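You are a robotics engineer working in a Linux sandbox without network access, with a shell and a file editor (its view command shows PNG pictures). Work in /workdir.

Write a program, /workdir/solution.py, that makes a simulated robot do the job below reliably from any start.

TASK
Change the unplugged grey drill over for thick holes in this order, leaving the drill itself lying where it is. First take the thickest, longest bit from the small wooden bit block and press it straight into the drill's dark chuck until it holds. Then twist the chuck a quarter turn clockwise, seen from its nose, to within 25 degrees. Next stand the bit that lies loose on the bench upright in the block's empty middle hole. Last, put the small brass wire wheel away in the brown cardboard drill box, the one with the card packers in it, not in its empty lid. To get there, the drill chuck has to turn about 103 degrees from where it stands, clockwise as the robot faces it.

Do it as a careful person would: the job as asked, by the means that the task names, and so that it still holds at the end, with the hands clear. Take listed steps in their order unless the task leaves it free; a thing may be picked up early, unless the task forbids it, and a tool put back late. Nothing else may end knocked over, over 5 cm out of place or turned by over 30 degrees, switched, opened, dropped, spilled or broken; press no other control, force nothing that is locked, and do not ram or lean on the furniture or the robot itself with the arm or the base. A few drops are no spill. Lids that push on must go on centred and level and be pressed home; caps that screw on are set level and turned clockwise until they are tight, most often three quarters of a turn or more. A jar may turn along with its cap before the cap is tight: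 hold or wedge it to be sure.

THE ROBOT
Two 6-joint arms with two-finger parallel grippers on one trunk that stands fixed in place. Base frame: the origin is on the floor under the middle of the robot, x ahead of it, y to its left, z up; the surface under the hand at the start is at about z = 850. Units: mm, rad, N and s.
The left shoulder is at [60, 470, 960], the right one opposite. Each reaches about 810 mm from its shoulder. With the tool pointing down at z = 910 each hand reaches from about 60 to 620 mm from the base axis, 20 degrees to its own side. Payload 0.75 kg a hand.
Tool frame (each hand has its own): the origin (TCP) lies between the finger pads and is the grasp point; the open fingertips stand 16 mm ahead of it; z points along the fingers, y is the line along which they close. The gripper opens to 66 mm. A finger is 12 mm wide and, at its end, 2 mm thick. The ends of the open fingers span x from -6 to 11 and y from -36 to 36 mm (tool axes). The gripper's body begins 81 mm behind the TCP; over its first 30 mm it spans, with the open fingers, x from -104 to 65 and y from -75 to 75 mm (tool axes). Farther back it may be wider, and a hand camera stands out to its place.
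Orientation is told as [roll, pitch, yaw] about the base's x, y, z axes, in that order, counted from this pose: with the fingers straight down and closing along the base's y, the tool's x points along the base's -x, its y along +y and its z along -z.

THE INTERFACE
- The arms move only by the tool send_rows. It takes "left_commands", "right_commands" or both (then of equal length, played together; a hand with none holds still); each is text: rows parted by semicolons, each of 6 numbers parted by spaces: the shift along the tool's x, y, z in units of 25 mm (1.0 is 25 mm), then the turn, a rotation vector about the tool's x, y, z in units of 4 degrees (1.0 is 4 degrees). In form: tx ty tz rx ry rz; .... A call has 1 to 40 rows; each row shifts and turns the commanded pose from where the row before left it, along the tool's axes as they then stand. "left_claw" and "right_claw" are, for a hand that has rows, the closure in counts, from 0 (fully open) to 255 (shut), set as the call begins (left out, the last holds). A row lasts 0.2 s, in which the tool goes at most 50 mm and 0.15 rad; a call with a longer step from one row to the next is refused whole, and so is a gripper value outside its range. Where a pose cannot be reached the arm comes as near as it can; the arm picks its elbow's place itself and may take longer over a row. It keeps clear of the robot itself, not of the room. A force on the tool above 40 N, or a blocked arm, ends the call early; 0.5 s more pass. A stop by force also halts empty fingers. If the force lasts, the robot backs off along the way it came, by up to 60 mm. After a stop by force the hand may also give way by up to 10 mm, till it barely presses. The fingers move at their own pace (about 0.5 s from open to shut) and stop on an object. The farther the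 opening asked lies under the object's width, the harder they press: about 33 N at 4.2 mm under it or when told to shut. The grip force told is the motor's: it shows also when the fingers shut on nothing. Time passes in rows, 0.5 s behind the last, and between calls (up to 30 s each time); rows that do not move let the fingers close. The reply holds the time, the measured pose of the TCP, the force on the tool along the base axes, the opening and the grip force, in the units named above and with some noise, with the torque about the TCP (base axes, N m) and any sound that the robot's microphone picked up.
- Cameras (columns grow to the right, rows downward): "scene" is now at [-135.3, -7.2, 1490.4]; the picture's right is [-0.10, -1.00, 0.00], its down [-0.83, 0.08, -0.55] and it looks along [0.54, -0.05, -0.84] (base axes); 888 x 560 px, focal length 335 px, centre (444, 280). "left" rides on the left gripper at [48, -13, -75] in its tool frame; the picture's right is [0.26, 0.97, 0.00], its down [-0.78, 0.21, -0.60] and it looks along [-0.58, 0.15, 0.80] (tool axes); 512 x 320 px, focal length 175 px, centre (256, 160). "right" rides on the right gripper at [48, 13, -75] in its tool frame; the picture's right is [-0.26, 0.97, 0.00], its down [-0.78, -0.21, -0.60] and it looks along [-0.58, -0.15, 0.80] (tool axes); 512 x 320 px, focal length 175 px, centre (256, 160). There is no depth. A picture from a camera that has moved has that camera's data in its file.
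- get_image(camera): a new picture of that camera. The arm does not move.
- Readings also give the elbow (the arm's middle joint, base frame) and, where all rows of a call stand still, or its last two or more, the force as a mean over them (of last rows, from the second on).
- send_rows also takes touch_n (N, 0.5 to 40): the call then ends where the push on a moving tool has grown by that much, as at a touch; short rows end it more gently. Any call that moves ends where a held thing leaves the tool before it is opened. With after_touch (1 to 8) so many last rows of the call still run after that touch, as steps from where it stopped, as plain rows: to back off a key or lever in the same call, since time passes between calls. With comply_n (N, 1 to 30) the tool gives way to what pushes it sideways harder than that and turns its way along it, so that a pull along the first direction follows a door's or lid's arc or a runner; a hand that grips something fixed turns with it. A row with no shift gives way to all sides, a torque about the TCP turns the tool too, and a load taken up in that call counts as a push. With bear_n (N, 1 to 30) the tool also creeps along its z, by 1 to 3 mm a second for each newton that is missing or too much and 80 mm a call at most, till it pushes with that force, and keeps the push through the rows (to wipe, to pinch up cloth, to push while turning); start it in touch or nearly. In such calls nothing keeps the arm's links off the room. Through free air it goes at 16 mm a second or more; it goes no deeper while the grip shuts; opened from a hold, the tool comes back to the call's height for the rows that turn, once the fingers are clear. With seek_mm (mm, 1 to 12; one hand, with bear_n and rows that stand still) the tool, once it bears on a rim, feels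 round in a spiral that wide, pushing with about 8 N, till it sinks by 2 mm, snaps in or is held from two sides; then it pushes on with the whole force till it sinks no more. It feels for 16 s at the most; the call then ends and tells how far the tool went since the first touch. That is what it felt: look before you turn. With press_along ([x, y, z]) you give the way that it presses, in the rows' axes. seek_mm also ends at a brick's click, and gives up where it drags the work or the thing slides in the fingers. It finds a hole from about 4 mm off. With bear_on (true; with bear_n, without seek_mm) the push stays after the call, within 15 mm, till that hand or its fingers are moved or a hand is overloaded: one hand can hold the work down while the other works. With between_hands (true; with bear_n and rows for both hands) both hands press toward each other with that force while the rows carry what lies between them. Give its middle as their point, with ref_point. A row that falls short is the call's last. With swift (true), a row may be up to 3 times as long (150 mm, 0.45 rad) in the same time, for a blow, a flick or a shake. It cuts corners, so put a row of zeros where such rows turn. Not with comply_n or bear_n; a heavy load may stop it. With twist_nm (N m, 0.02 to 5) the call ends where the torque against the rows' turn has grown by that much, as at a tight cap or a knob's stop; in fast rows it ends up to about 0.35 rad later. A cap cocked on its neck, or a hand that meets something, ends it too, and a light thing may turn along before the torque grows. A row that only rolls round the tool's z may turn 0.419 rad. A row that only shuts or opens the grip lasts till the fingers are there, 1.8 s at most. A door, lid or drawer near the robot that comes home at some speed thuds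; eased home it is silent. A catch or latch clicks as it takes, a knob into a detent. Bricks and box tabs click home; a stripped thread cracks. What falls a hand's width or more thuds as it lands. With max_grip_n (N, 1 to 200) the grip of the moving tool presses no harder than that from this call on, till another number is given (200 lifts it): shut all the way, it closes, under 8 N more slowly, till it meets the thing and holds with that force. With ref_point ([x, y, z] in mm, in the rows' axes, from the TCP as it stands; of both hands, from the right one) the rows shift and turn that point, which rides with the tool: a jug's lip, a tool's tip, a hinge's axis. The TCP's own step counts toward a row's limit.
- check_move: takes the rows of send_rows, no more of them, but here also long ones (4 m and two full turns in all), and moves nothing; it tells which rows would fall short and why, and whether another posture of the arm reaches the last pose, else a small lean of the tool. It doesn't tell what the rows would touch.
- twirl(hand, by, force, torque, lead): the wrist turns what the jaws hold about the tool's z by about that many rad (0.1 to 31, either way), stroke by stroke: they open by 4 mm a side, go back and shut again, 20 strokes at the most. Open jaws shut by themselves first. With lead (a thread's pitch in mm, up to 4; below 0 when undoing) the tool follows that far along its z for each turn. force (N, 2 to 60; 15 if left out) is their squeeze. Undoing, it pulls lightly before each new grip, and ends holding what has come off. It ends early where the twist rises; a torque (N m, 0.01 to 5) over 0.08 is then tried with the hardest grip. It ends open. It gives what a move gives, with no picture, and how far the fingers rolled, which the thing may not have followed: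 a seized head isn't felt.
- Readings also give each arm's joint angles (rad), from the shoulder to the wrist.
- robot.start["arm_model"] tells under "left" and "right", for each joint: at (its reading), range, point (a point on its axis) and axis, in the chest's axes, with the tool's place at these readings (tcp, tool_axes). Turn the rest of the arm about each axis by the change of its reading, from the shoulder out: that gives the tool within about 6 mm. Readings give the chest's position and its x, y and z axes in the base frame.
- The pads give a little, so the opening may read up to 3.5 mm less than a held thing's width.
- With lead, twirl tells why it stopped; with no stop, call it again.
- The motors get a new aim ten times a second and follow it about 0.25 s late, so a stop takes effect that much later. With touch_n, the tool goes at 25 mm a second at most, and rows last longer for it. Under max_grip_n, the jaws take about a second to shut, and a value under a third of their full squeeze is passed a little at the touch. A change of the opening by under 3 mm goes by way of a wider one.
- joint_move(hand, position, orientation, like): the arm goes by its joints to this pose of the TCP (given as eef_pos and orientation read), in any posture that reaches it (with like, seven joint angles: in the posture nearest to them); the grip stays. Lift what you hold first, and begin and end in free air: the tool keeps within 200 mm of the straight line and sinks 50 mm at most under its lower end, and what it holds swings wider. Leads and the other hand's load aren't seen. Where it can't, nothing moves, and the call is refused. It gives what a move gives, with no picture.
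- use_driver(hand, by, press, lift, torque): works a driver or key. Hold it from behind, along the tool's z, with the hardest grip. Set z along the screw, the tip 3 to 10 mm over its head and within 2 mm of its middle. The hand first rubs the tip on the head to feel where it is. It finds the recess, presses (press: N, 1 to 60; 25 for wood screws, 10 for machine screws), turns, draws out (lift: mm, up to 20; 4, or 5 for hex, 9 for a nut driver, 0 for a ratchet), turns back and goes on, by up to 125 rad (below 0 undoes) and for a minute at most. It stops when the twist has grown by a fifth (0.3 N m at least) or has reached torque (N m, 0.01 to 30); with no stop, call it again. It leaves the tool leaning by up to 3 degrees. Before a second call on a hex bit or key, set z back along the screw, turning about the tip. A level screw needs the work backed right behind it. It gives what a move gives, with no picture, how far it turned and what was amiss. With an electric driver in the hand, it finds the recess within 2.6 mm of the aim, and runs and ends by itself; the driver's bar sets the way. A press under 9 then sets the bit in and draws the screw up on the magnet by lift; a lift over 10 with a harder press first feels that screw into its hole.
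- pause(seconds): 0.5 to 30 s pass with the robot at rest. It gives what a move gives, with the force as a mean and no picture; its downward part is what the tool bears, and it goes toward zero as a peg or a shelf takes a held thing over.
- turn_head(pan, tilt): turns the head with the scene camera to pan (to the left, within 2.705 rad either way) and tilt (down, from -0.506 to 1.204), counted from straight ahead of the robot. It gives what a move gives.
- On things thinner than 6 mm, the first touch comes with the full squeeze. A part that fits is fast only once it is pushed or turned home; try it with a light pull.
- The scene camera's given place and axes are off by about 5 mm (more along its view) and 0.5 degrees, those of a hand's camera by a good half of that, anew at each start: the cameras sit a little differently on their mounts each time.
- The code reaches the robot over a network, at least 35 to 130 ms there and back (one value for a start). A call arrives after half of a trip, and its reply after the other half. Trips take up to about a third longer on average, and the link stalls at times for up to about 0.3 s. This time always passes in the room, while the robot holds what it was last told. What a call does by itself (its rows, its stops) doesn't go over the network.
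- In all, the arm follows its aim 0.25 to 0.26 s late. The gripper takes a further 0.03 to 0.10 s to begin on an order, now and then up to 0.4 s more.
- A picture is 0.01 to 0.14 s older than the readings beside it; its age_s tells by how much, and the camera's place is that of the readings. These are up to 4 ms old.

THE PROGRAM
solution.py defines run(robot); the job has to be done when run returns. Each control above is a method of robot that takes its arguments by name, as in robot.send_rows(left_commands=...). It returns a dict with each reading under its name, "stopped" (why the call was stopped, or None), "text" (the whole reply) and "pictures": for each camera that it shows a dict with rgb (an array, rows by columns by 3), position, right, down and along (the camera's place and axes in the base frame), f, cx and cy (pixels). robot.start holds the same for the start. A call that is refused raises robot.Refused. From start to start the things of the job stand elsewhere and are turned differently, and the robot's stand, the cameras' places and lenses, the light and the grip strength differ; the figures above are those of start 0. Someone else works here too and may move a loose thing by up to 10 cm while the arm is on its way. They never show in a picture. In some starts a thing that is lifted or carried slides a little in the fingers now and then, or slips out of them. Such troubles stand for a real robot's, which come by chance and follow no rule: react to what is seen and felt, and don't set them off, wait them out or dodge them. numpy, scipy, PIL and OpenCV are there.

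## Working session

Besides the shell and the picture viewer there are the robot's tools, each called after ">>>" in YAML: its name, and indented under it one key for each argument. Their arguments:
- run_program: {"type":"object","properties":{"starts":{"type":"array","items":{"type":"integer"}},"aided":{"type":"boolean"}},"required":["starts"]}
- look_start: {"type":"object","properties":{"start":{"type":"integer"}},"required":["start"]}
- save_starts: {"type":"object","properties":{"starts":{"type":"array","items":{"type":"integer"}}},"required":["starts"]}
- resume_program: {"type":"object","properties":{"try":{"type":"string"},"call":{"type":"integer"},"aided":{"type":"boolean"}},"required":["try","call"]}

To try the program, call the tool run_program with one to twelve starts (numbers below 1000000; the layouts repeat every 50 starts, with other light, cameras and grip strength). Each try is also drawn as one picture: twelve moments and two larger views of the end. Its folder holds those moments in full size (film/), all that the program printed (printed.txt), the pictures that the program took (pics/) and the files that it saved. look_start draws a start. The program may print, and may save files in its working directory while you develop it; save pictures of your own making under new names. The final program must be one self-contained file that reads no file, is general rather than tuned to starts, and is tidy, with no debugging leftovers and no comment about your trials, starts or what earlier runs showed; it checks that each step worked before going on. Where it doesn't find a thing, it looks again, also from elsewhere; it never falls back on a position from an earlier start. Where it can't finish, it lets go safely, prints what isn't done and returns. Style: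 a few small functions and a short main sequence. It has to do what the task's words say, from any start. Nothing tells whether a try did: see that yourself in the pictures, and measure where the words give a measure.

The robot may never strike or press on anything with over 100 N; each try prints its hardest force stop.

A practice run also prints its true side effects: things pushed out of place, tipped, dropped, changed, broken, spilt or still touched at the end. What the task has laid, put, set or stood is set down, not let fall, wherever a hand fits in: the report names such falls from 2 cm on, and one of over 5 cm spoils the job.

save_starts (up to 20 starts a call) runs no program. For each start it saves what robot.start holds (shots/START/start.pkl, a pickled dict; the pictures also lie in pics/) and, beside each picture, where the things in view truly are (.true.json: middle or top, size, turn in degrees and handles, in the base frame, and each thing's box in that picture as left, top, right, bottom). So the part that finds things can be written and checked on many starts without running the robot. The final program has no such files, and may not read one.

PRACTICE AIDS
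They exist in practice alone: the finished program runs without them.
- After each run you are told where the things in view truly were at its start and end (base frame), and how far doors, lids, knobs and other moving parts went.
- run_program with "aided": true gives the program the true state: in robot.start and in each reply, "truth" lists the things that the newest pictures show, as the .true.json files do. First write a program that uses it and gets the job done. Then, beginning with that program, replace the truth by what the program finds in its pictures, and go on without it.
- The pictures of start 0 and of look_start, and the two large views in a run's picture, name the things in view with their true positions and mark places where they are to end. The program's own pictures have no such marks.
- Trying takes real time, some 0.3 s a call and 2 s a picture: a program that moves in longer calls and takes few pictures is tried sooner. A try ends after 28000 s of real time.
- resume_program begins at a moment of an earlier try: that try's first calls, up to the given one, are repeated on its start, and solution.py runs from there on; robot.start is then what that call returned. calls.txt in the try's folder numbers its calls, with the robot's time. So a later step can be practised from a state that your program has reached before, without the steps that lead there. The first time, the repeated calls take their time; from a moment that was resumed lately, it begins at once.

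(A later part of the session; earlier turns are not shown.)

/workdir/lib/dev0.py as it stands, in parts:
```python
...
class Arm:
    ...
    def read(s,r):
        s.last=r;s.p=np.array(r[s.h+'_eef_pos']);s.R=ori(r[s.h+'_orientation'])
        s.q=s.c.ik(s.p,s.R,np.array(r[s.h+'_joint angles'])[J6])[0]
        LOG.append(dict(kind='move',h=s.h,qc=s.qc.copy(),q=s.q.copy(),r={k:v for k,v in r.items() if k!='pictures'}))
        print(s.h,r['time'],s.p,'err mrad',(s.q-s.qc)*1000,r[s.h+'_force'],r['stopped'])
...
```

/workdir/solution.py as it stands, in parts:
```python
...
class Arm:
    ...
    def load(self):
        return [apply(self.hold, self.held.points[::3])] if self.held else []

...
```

View /workdir/runs/051_start722/film.png

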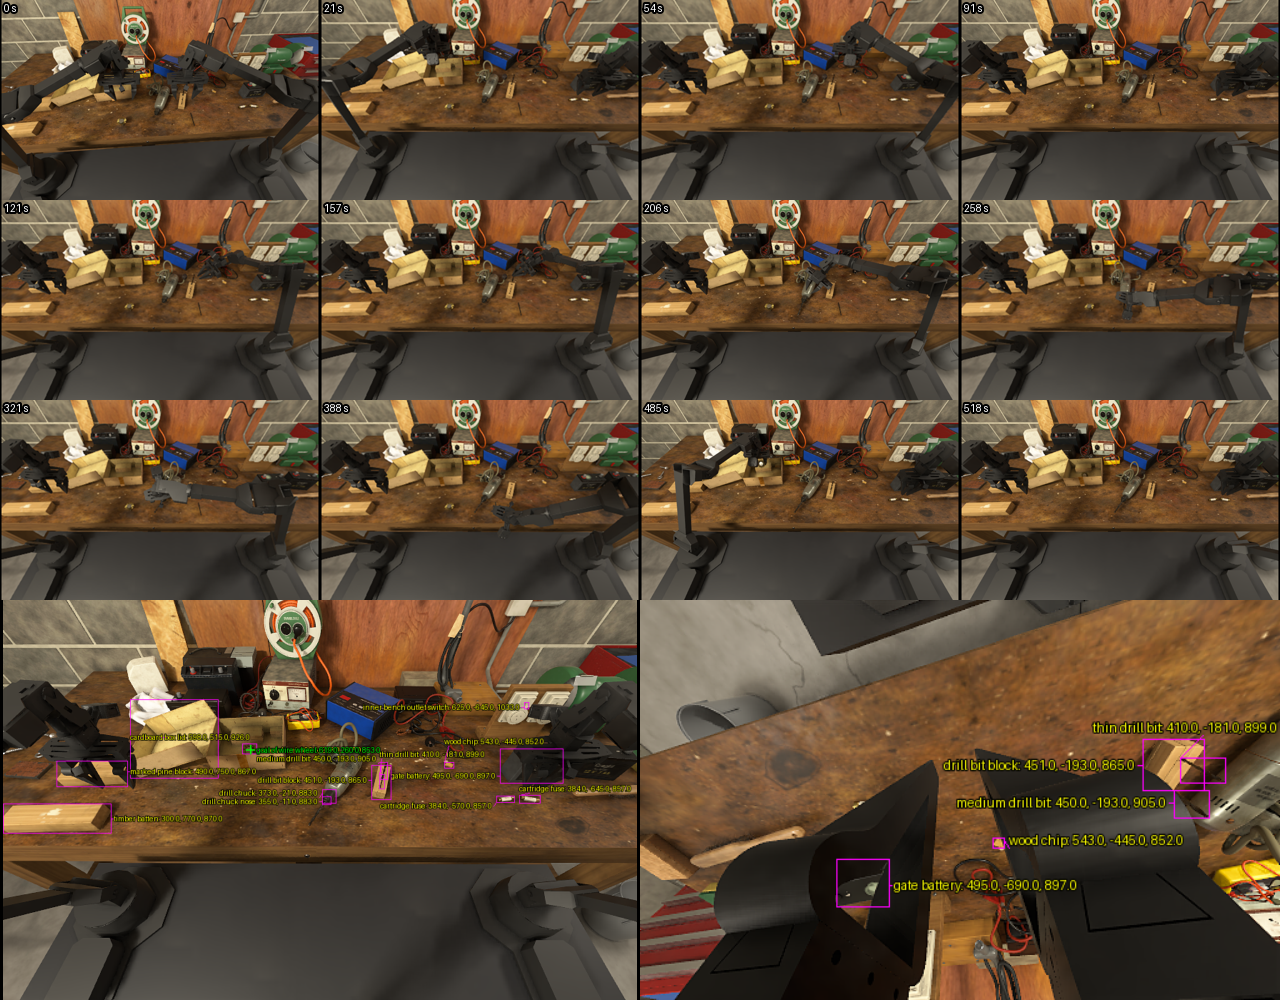

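>>> run_program:
  starts: [800,810,830,840,844,802,817]

```text
start 800: the program ran to its end; ended at 582 s after 324 calls; force stops 0; side effects: none; picture: runs/052_start800/film.png
truly, at the start (base frame, mm): drill chuck nose middle [355.0, -66.0, 874.0], turned 92.0 degrees; drill chuck middle [374.0, -73.0, 877.0], turned to 12.8 degrees (shut 0.0, open 360.0); medium drill bit middle [316.0, -280.0, 853.0], turned -90.0 degrees; bit block slot top [476.0, -374.0, 857.0], turned -50.0 degrees; wire wheel middle [391.0, 198.0, 874.0], turned 69.0 degrees; cardboard drill box top [619.0, 210.0, 853.0], turned -85.0 degrees; thin drill bit middle [449.0, -342.0, 899.0], turned -50.0 degrees; electric drill middle [485.0, -79.0, 892.0], turned -21.0 degrees; drill trigger middle [518.0, -78.0, 896.0], slid to -0.0 (shut 0.0, open 7.0); grey drill cord middle [547.0, -80.0, 911.0]; drill bit block middle [476.0, -374.0, 865.0], turned -50.0 degrees; thick drill bit middle [503.0, -406.0, 911.0], turned -50.0 degrees; drill plug middle [567.0, -214.0, 872.0], turned -102.0 degrees; cardboard drill box middle [619.0, 210.0, 887.0], turned -85.0 degrees
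truly, at the end (base frame, mm): drill chuck nose middle [360.0, -64.0, 874.0], turned -109.0 degrees; drill chuck middle [379.0, -70.0, 876.0], turned to -94.9 degrees (shut 0.0, open 360.0); medium drill bit middle [478.0, -376.0, 905.0], turned 106.0 degrees; bit block slot top [479.0, -376.0, 857.0], turned -50.0 degrees; wire wheel middle [602.0, 231.0, 868.0], turned -53.0 degrees; cardboard drill box top [619.0, 210.0, 853.0], turned -85.0 degrees; thin drill bit middle [452.0, -343.0, 899.0], turned -50.0 degrees; cartridge fuse middle [384.0, -620.0, 857.0], turned -80.0 degrees; drill bit block middle [479.0, -376.0, 865.0], turned -50.0 degrees; timber batten middle [300.0, 720.0, 870.0], turned -88.0 degrees; cartridge fuse middle [384.0, -695.0, 857.0], turned -105.0 degrees; wood chip middle [543.0, -495.0, 852.0], turned -120.0 degrees; cardboard box lid middle [599.0, 466.0, 926.0], turned -85.0 degrees; marked pine block middle [490.0, 700.0, 867.0], turned -86.0 degrees; gate battery middle [495.0, -740.0, 897.0], turned -87.0 degrees
truly, parts that move: drill chuck turns from 0 (shut) to 360 (open) degrees: 12.8 at the start, -94.9 to 12.8 on the way, -94.9 at the end; drill trigger slides from 0 (shut) to 7 (open) mm: -0 at the start, -0 to -0 on the way, -0 at the end; blue charger black clamp lever turns from 0 (shut) to 28 (open) degrees: -0 at the start, -0 to -0 on the way, -0 at the end; inner bench outlet switch turns from 0 (shut) to 48 (open) degrees: 0 at the start, 0 to 0 on the way, 0 at the end; blue charger red clamp lever turns from 0 (shut) to 28 (open) degrees: -0 at the start, -0 to -0 on the way, -0 at the end; charge rate knob turns from 0 (shut) to 120 (open) degrees: 60 at the start, 60 to 60 on the way, 60 at the end; multimeter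 dial turns from 0 (shut) to 180 (open) degrees: 0 at the start, 0 to 0 on the way, 0 at the end
Trying to stand the loose bit in the block's middle hole: the right arm was stopped (stopped in row 10 (right hand): the held thing left the tool; the commanded pose is now the measured one)
The job is done.

start 810: the program ran to its end; ended at 593 s after 340 calls; force stops 0; side effects: none; picture: runs/052_start810/film.png
truly, at the start (base frame, mm): drill chuck nose middle [355.0, -66.0, 874.0], turned 92.0 degrees; drill chuck middle [374.0, -73.0, 877.0], turned to 12.8 degrees (shut 0.0, open 360.0); medium drill bit middle [316.0, -280.0, 853.0], turned -90.0 degrees; bit block slot top [441.0, -385.0, 857.0], turned -50.0 degrees; wire wheel middle [318.0, 69.0, 874.0], turned -128.0 degrees; cardboard drill box top [619.0, 210.0, 853.0], turned -85.0 degrees; thin drill bit middle [414.0, -353.0, 899.0], turned -50.0 degrees; thick drill bit middle [468.0, -417.0, 911.0], turned -50.0 degrees; drill bit block middle [441.0, -385.0, 865.0], turned -50.0 degrees; electric drill middle [485.0, -79.0, 892.0], turned -21.0 degrees; drill trigger middle [518.0, -78.0, 896.0], slid to -0.0 (shut 0.0, open 7.0); grey drill cord middle [547.0, -80.0, 911.0]; drill plug middle [567.0, -214.0, 872.0], turned -102.0 degrees; wood chip middle [543.0, -495.0, 852.0], turned -120.0 degrees; cartridge fuse middle [384.0, -620.0, 857.0], turned -80.0 degrees; cardboard drill box middle [619.0, 210.0, 887.0], turned -85.0 degrees
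truly, at the end (base frame, mm): drill chuck nose middle [356.0, -85.0, 875.0], turned -91.0 degrees; drill chuck middle [377.0, -86.0, 877.0], turned to -105.6 degrees (shut 0.0, open 360.0); medium drill bit middle [443.0, -384.0, 905.0], turned 175.0 degrees; bit block slot top [443.0, -385.0, 857.0], turned -50.0 degrees; wire wheel middle [605.0, 245.0, 868.0], turned 53.0 degrees; cardboard drill box top [619.0, 210.0, 853.0], turned -85.0 degrees; thin drill bit middle [417.0, -352.0, 899.0], turned -50.0 degrees; drill bit block middle [443.0, -385.0, 865.0], turned -50.0 degrees; cartridge fuse middle [384.0, -620.0, 857.0], turned -80.0 degrees; timber batten middle [300.0, 720.0, 870.0], turned -88.0 degrees; cartridge fuse middle [384.0, -695.0, 857.0], turned -105.0 degrees; wood chip middle [543.0, -495.0, 852.0], turned -120.0 degrees; cardboard box lid middle [598.0, 465.0, 926.0], turned -85.0 degrees; marked pine block middle [490.0, 700.0, 867.0], turned -86.0 degrees; thick drill bit middle [309.0, -83.0, 871.0], turned -97.0 degrees; gate battery middle [495.0, -740.0, 897.0], turned -87.0 degrees
truly, parts that move: drill chuck turns from 0 (shut) to 360 (open) degrees: 12.8 at the start, -107.2 to 12.8 on the way, -105.6 at the end; drill trigger slides from 0 (shut) to 7 (open) mm: -0 at the start, -0 to 1.9 on the way, -0 at the end; blue charger black clamp lever turns from 0 (shut) to 28 (open) degrees: -0 at the start, -0 to -0 on the way, -0 at the end; start key slides from 0 (shut) to 2 (open) mm: -0 at the start, -0 to -0 on the way, -0 at the end; rate key slides from 0 (shut) to 2 (open) mm: -0 at the start, -0 to -0 on the way, -0 at the end; inner bench outlet switch turns from 0 (shut) to 48 (open) degrees: 0 at the start, 0 to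 0 on the way, 0 at the end; blue charger red clamp lever turns from 0 (shut) to 28 (open) degrees: -0 at the start, -0 to -0 on the way, -0 at the end; multimeter dial turns from 0 (shut) to 180 (open) degrees: 0 at the start, 0 to 0 on the way, 0 at the end
The job is done.

start 830: the program ran to its end; ended at 468 s after 303 calls; force stops 0; side effects: none; picture: runs/052_start830/film.png
truly, at the start (base frame, mm): drill chuck nose middle [367.0, -70.0, 883.0], turned 90.0 degrees; drill chuck middle [387.0, -70.0, 883.0], turned to 1.0 degrees (shut 0.0, open 360.0); medium drill bit middle [316.0, -280.0, 853.0], turned -90.0 degrees; bit block slot top [393.0, -421.0, 857.0], turned -12.0 degrees; wire wheel middle [342.0, 6.0, 874.0], turned -168.0 degrees; cardboard drill box top [619.0, 210.0, 853.0], turned -85.0 degrees; thin drill bit middle [352.0, -412.0, 899.0], turned -12.0 degrees; thick drill bit middle [434.0, -430.0, 911.0], turned -12.0 degrees; drill bit block middle [393.0, -421.0, 865.0], turned -12.0 degrees; cardboard box lid middle [598.0, 465.0, 926.0], turned -85.0 degrees; grey drill cord middle [543.0, -270.0, 897.0]; marked pine block middle [490.0, 700.0, 867.0], turned -86.0 degrees; wood chip middle [543.0, -495.0, 852.0], turned -120.0 degrees; timber batten middle [300.0, 720.0, 870.0], turned -88.0 degrees; cartridge fuse middle [384.0, -620.0, 857.0], turned -80.0 degrees; drill plug middle [584.0, -200.0, 871.0], turned -90.0 degrees
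truly, at the end (base frame, mm): drill chuck nose middle [368.0, -68.0, 884.0], turned -91.0 degrees; drill chuck middle [389.0, -68.0, 884.0], turned to -86.6 degrees (shut 0.0, open 360.0); medium drill bit middle [394.0, -422.0, 905.0], turned -22.0 degrees; bit block slot top [393.0, -422.0, 857.0], turned -13.0 degrees; wire wheel middle [605.0, 240.0, 868.0], turned 132.0 degrees; cardboard drill box top [619.0, 210.0, 853.0], turned -85.0 degrees; thin drill bit middle [352.0, -412.0, 899.0], turned -13.0 degrees; drill bit block middle [393.0, -422.0, 865.0], turned -13.0 degrees; cartridge fuse middle [384.0, -620.0, 857.0], turned -80.0 degrees; timber batten middle [300.0, 720.0, 870.0], turned -88.0 degrees; cartridge fuse middle [384.0, -695.0, 857.0], turned -105.0 degrees; wood chip middle [543.0, -495.0, 852.0], turned -120.0 degrees; grey drill cord middle [543.0, -270.0, 896.0]; cardboard box lid middle [598.0, 465.0, 926.0], turned -85.0 degrees; marked pine block middle [490.0, 700.0, 867.0], turned -86.0 degrees; gate battery middle [495.0, -740.0, 897.0], turned -87.0 degrees
truly, parts that move: drill chuck turns from 0 (shut) to 360 (open) degrees: 1 at the start, -86.6 to 2.3 on the way, -86.6 at the end; drill trigger slides from 0 (shut) to 7 (open) mm: -0 at the start, -0 to -0 on the way, -0 at the end; blue charger black clamp lever turns from 0 (shut) to 28 (open) degrees: -0 at the start, -0 to -0 on the way, -0 at the end; inner bench outlet switch turns from 0 (shut) to 48 (open) degrees: 0 at the start, 0 to 0 on the way, 0 at the end; multimeter dial turns from 0 (shut) to 180 (open) degrees: 0 at the start, 0 to 0 on the way, 0 at the end; charge rate knob turns from 0 (shut) to 120 (open) degrees: 60 at the start, 60 to 60 on the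 way, 60 at the end
The job is done.

start 840: the program ran to its end; ended at 470 s after 279 calls; force stops 0; side effects: none; picture: runs/052_start840/film.png
truly, at the start (base frame, mm): drill chuck nose middle [405.0, -15.0, 874.0], turned 92.0 degrees; drill chuck middle [424.0, -23.0, 876.0], turned to 12.8 degrees (shut 0.0, open 360.0); medium drill bit middle [366.0, -230.0, 853.0], turned -90.0 degrees; bit block slot top [530.0, -174.0, 857.0], turned 94.0 degrees; wire wheel middle [362.0, 157.0, 874.0], turned -126.0 degrees; cardboard drill box top [669.0, 260.0, 853.0], turned -85.0 degrees; thick drill bit middle [527.0, -131.0, 911.0], turned 94.0 degrees; drill bit block middle [530.0, -174.0, 865.0], turned 94.0 degrees; electric drill middle [535.0, -29.0, 892.0], turned -21.0 degrees; drill trigger middle [568.0, -28.0, 896.0], slid to -0.0 (shut 0.0, open 7.0); grey drill cord middle [597.0, -30.0, 911.0]; drill plug middle [617.0, -164.0, 872.0], turned -102.0 degrees
truly, at the end (base frame, mm): drill chuck nose middle [408.0, -14.0, 874.0], turned -103.0 degrees; drill chuck middle [428.0, -18.0, 876.0], turned to -82.0 degrees (shut 0.0, open 360.0); medium drill bit middle [528.0, -177.0, 905.0], turned 72.0 degrees; bit block slot top [528.0, -178.0, 857.0], turned 94.0 degrees; wire wheel middle [635.0, 289.0, 868.0], turned 56.0 degrees; cardboard drill box top [669.0, 260.0, 853.0], turned -85.0 degrees; cartridge fuse middle [434.0, -570.0, 857.0], turned -80.0 degrees; cartridge fuse middle [434.0, -645.0, 857.0], turned -105.0 degrees; card scrap middle [555.0, 389.0, 851.0], turned -70.0 degrees; timber batten middle [350.0, 770.0, 870.0], turned -88.0 degrees; wood chip middle [593.0, -445.0, 852.0],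 turned -120.0 degrees; gate battery middle [545.0, -690.0, 897.0], turned -87.0 degrees; cardboard box lid middle [648.0, 515.0, 926.0], turned -85.0 degrees; drill bit block middle [528.0, -178.0, 865.0], turned 94.0 degrees
truly, parts that move: drill chuck turns from 0 (shut) to 360 (open) degrees: 12.8 at the start, -82 to 14.1 on the way, -82 at the end; drill trigger slides from 0 (shut) to 7 (open) mm: -0 at the start, -0 to 0.9 on the way, 0.8 at the end; blue charger black clamp lever turns from 0 (shut) to 28 (open) degrees: -0 at the start, -0 to -0 on the way, -0 at the end; multimeter dial turns from 0 (shut) to 180 (open) degrees: 0 at the start, 0 to 0 on the way, 0 at the end; start key slides from 0 (shut) to 2 (open) mm: -0 at the start, -0 to -0 on the way, -0 at the end; rate key slides from 0 (shut) to 2 (open) mm: -0 at the start, -0 to -0 on the way, -0 at the end; charge rate knob turns from 0 (shut) to 120 (open) degrees: 60 at the start, 60 to 60 on the way, 60 at the end
The job is done.

start 844: the program ran to its end; ended at 508 s after 309 calls; force stops 0; side effects: none; picture: runs/052_start844/film.png
truly, at the start (base frame, mm): drill chuck nose middle [405.0, -16.0, 874.0], turned 92.0 degrees; drill chuck middle [424.0, -23.0, 877.0], turned to 12.8 degrees (shut 0.0, open 360.0); medium drill bit middle [366.0, -230.0, 853.0], turned -90.0 degrees; bit block slot top [530.0, -259.0, 857.0], turned 111.0 degrees; wire wheel middle [356.0, 234.0, 874.0], turned -43.0 degrees; cardboard drill box top [669.0, 260.0, 853.0], turned -85.0 degrees; thick drill bit middle [515.0, -220.0, 911.0], turned 111.0 degrees; electric drill middle [535.0, -29.0, 892.0], turned -21.0 degrees; thin drill bit middle [545.0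, -298.0, 899.0], turned 111.0 degrees; drill bit block middle [530.0, -259.0, 865.0], turned 111.0 degrees; drill trigger middle [568.0, -28.0, 896.0], slid to -0.0 (shut 0.0, open 7.0); grey drill cord middle [597.0, -30.0, 911.0]; drill plug middle [617.0, -164.0, 872.0], turned -102.0 degrees
truly, at the end (base frame, mm): drill chuck nose middle [410.0, -13.0, 874.0], turned -106.0 degrees; drill chuck middle [430.0, -19.0, 876.0], turned to -84.5 degrees (shut 0.0, open 360.0); medium drill bit middle [532.0, -256.0, 905.0], turned 44.0 degrees; bit block slot top [532.0, -256.0, 857.0], turned 111.0 degrees; wire wheel middle [635.0, 285.0, 868.0], turned -110.0 degrees; cardboard drill box top [669.0, 260.0, 853.0], turned -85.0 degrees; cartridge fuse middle [434.0, -570.0, 857.0], turned -80.0 degrees; cartridge fuse middle [434.0, -645.0, 857.0], turned -105.0 degrees; thin drill bit middle [547.0, -295.0, 899.0], turned 111.0 degrees; card scrap middle [555.0, 389.0, 851.0], turned -70.0 degrees; timber batten middle [350.0, 770.0, 870.0], turned -88.0 degrees; drill bit block middle [532.0, -256.0, 865.0], turned 111.0 degrees; wood chip middle [593.0, -445.0, 852.0], turned -120.0 degrees; gate battery middle [545.0, -690.0, 897.0], turned -87.0 degrees; cardboard box lid middle [648.0, 515.0, 926.0], turned -85.0 degrees
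truly, parts that move: drill chuck turns from 0 (shut) to 360 (open) degrees: 12.8 at the start, -84.5 to 18.8 on the way, -84.5 at the end; drill trigger slides from 0 (shut) to 7 (open) mm: -0 at the start, -0 to 0.3 on the way, -0 at the end; inner bench outlet switch turns from 0 (shut) to 48 (open) degrees: 0 at the start, 0 to 0 on the way, 0 at the end; blue charger black clamp lever turns from 0 (shut) to 28 (open) degrees: -0 at the start, -0 to -0 on the way, -0 at the end; multimeter dial turns from 0 (shut) to 180 (open) degrees: 0 at the start, 0 to 0 on the way, 0 at the end; blue charger red clamp lever turns from 0 (shut) to 28 (open) degrees: -0 at the start, -0 to -0 on the way, -0 at the end
Trying to stand the loose bit in the block's middle hole: the loose bit is no longer where it was
The job is done.

start 802: the program ran to its end; ended at 480 s after 275 calls; force stops 0; side effects: none; picture: runs/052_start802/film.png
truly, at the start (base frame, mm): drill chuck nose middle [367.0, -19.0, 883.0], turned 89.0 degrees; drill chuck middle [387.0, -19.0, 883.0], turned to 1.2 degrees (shut 0.0, open 360.0); medium drill bit middle [316.0, -230.0, 853.0], turned -90.0 degrees; bit block slot top [370.0, -375.0, 857.0], turned 172.0 degrees; wire wheel middle [249.0, 142.0, 874.0], turned 158.0 degrees; cardboard drill box top [619.0, 260.0, 853.0], turned -85.0 degrees; thick drill bit middle [328.0, -369.0, 911.0], turned 172.0 degrees; thin drill bit middle [412.0, -381.0, 899.0], turned 172.0 degrees; drill bit block middle [370.0, -375.0, 865.0], turned 172.0 degrees; grey drill cord middle [541.0, -216.0, 896.0]; electric drill middle [494.0, 14.0, 877.0], turned -1.0 degrees; drill trigger middle [525.0, 26.0, 874.0],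 slid to -0.0 (shut 0.0, open 7.0); drill plug middle [584.0, -150.0, 871.0], turned -90.0 degrees; wood chip middle [543.0, -445.0, 852.0], turned -120.0 degrees; cartridge fuse middle [384.0, -570.0, 857.0], turned -80.0 degrees; blue charger plug middle [644.0, -409.0, 867.0], turned 134.0 degrees
truly, at the end (base frame, mm): drill chuck nose middle [367.0, -18.0, 884.0], turned -91.0 degrees; drill chuck middle [388.0, -19.0, 884.0], turned to -84.6 degrees (shut 0.0, open 360.0); medium drill bit middle [366.0, -377.0, 905.0], turned 14.0 degrees; bit block slot top [367.0, -377.0, 857.0], turned 172.0 degrees; wire wheel middle [604.0, 294.0, 868.0], turned 6.0 degrees; cardboard drill box top [619.0, 260.0, 853.0], turned -85.0 degrees; thin drill bit middle [409.0, -383.0, 899.0], turned 172.0 degrees; drill bit block middle [367.0, -377.0, 865.0], turned 172.0 degrees; cartridge fuse middle [384.0, -570.0, 857.0], turned -80.0 degrees; cartridge fuse middle [384.0, -645.0, 857.0], turned -105.0 degrees; wood chip middle [543.0, -445.0, 852.0], turned -120.0 degrees; timber batten middle [300.0, 770.0, 870.0], turned -88.0 degrees; gate battery middle [495.0, -690.0, 897.0], turned -87.0 degrees; cardboard box lid middle [598.0, 515.0, 926.0], turned -85.0 degrees; grey drill cord middle [541.0, -216.0, 896.0]; inner bench outlet switch middle [625.0, -645.0, 1033.0], turned to 0.0 degrees (shut 0.0, open 48.0)
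truly, parts that move: drill chuck turns from 0 (shut) to 360 (open) degrees: 1.2 at the start, -84.6 to 7.1 on the way, -84.6 at the end; drill trigger slides from 0 (shut) to 7 (open) mm: -0 at the start, -0 to -0 on the way, -0 at the end; inner bench outlet switch turns from 0 (shut) to 48 (open) degrees: 0 at the start, 0 to 0 on the way, 0 at the end; blue charger black clamp lever turns from 0 (shut) to 28 (open) degrees: -0 at the start, -0 to -0 on the way, -0 at the end; multimeter dial turns from 0 (shut) to 180 (open) degrees: 0 at the start, 0 to 0 on the way, 0 at the end; outer bench outlet switch turns from 0 (shut) to 48 (open) degrees: 0 at the start, 0 to 0 on the way, 0 at the end
The job is done.

start 817: the program ran to its end; ended at 482 s after 281 calls; force stops 0; side effects: none; picture: runs/052_start817/film.png
truly, at the start (base frame, mm): drill chuck nose middle [367.0, -20.0, 883.0], turned 90.0 degrees; drill chuck middle [387.0, -20.0, 883.0], turned to 1.1 degrees (shut 0.0, open 360.0); medium drill bit middle [316.0, -230.0, 853.0], turned -90.0 degrees; bit block slot top [464.0, -371.0, 857.0], turned -99.0 degrees; wire wheel middle [412.0, 278.0, 874.0], turned 115.0 degrees; cardboard drill box top [619.0, 260.0, 853.0], turned -85.0 degrees; thin drill bit middle [471.0, -330.0, 899.0], turned -99.0 degrees; electric drill middle [494.0, 14.0, 877.0], turned 0.0 degrees; grey drill cord middle [572.0, -219.0, 901.0]; drill trigger middle [525.0, 26.0, 874.0], slid to -0.0 (shut 0.0, open 7.0); thick drill bit middle [457.0, -412.0, 911.0], turned -99.0 degrees; drill bit block middle [464.0, -371.0, 865.0], turned -99.0 degrees; drill plug middle [584.0, -150.0, 871.0], turned -89.0 degrees; wood chip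 middle [543.0, -445.0, 852.0], turned -120.0 degrees
truly, at the end (base frame, mm): drill chuck nose middle [367.0, -18.0, 884.0], turned -91.0 degrees; drill chuck middle [388.0, -19.0, 884.0], turned to -97.5 degrees (shut 0.0, open 360.0); medium drill bit middle [467.0, -373.0, 905.0], turned 76.0 degrees; bit block slot top [467.0, -372.0, 857.0], turned -93.0 degrees; wire wheel middle [604.0, 279.0, 868.0], turned -76.0 degrees; cardboard drill box top [619.0, 260.0, 853.0], turned -85.0 degrees; cartridge fuse middle [384.0, -570.0, 857.0], turned -80.0 degrees; drill bit block middle [467.0, -372.0, 865.0], turned -93.0 degrees; cartridge fuse middle [384.0, -645.0, 857.0], turned -105.0 degrees; wood chip middle [543.0, -445.0, 852.0], turned -120.0 degrees; timber batten middle [300.0, 770.0, 870.0], turned -88.0 degrees; gate battery middle [495.0, -690.0, 897.0], turned -87.0 degrees; cardboard box lid middle [598.0, 515.0, 926.0], turned -85.0 degrees; inner bench outlet switch middle [625.0, -645.0, 1033.0], turned to 0.0 degrees (shut 0.0, open 48.0); grey drill cord middle [572.0, -218.0, 900.0]; marked pine block middle [490.0, 750.0, 867.0], turned -86.0 degrees
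truly, parts that move: drill chuck turns from 0 (shut) to 360 (open) degrees: 1.1 at the start, -97.5 to 1.1 on the way, -97.5 at the end; drill trigger slides from 0 (shut) to 7 (open) mm: -0 at the start, -0 to -0 on the way, -0 at the end; inner bench outlet switch turns from 0 (shut) to 48 (open) degrees: 0 at the start, 0 to 0 on the way, 0 at the end; blue charger black clamp lever turns from 0 (shut) to 28 (open) degrees: -0 at the start, -0 to -0 on the way, -0 at the end; multimeter dial turns from 0 (shut) to 180 (open) degrees: 0 at the start, 0 to 0 on the way, 0 at the end; blue charger red clamp lever turns from 0 (shut) to 28 (open) degrees: -0 at the start, -0 to -0 on the way, -0 at the end; charge rate knob turns from 0 (shut) to 120 (open) degrees: 60 at the start, 60 to 60 on the way, 60 at the end
The job is done.
```

```bash
cd /workdir && cmp solution.py /tmp/sol_051.py && python3 - <<'E'
import cv2,numpy as np,glob,json
N={706:(367,-21),719:(363,-12),722:(355,-11),732:(366,-67),733:(417,-18),739:(367,-22),743:(369,26),800:(360,-64),810:(356,-85),830:(368,-68),840:(408,-14),844:(410,-13),802:(367,-18),817:(367,-18)}
T=[]
for s,(x,y) in N.items():
    f=sorted(glob.glob(f'runs/05[12]_start{s}/pics/*_scene.png'))[-1];j=json.load(open(f[:-3]+'json'));im=cv2.imread(f)
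    d=np.array([x,y,878])-j['position'];z=d@j['along'];u=int(j['cx']+j['f']*(d@j['right'])/z);v=int(j['cy']+j['f']*(d@j['down'])/z)
    c=cv2.resize(im[v-45:v+55,u-50:u+50],(300,300),interpolation=cv2.INTER_CUBIC);c=np.uint8(255*(c/255)**.7)
    cv2.putText(c,str(s),(5,20),0,.7,(255,255,255),2);T.append(c)
T.append(0*T[0])
cv2.imwrite('/tmp/m.png',np.vstack([np.hstack(T[i:i+5]) for i in (0,5,10)]))
E
```

```text
(no output)
```

View /tmp/m.png

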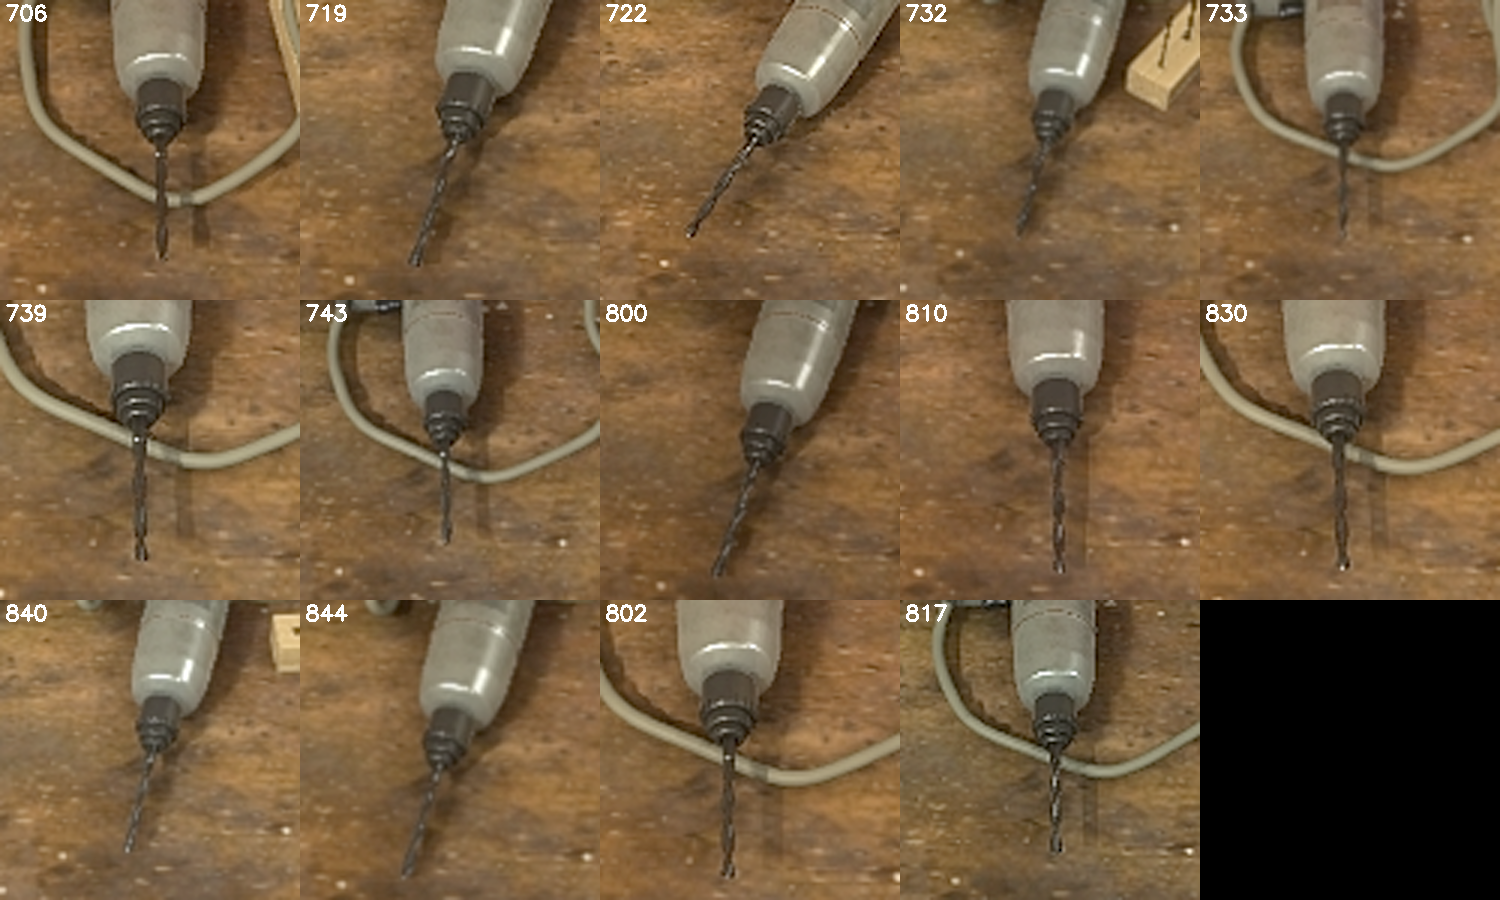

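```bash
cd /workdir && cmp solution.py /tmp/sol_051.py && echo identical; wc -l solution.py; python3 -c "import ast;ast.parse(open('solution.py').read());print('parses')"; grep -nE "open\(|imwrite|pickle|truth|\.save\(" solution.py | head
```

```text
identical
1544 solution.py
parses
```

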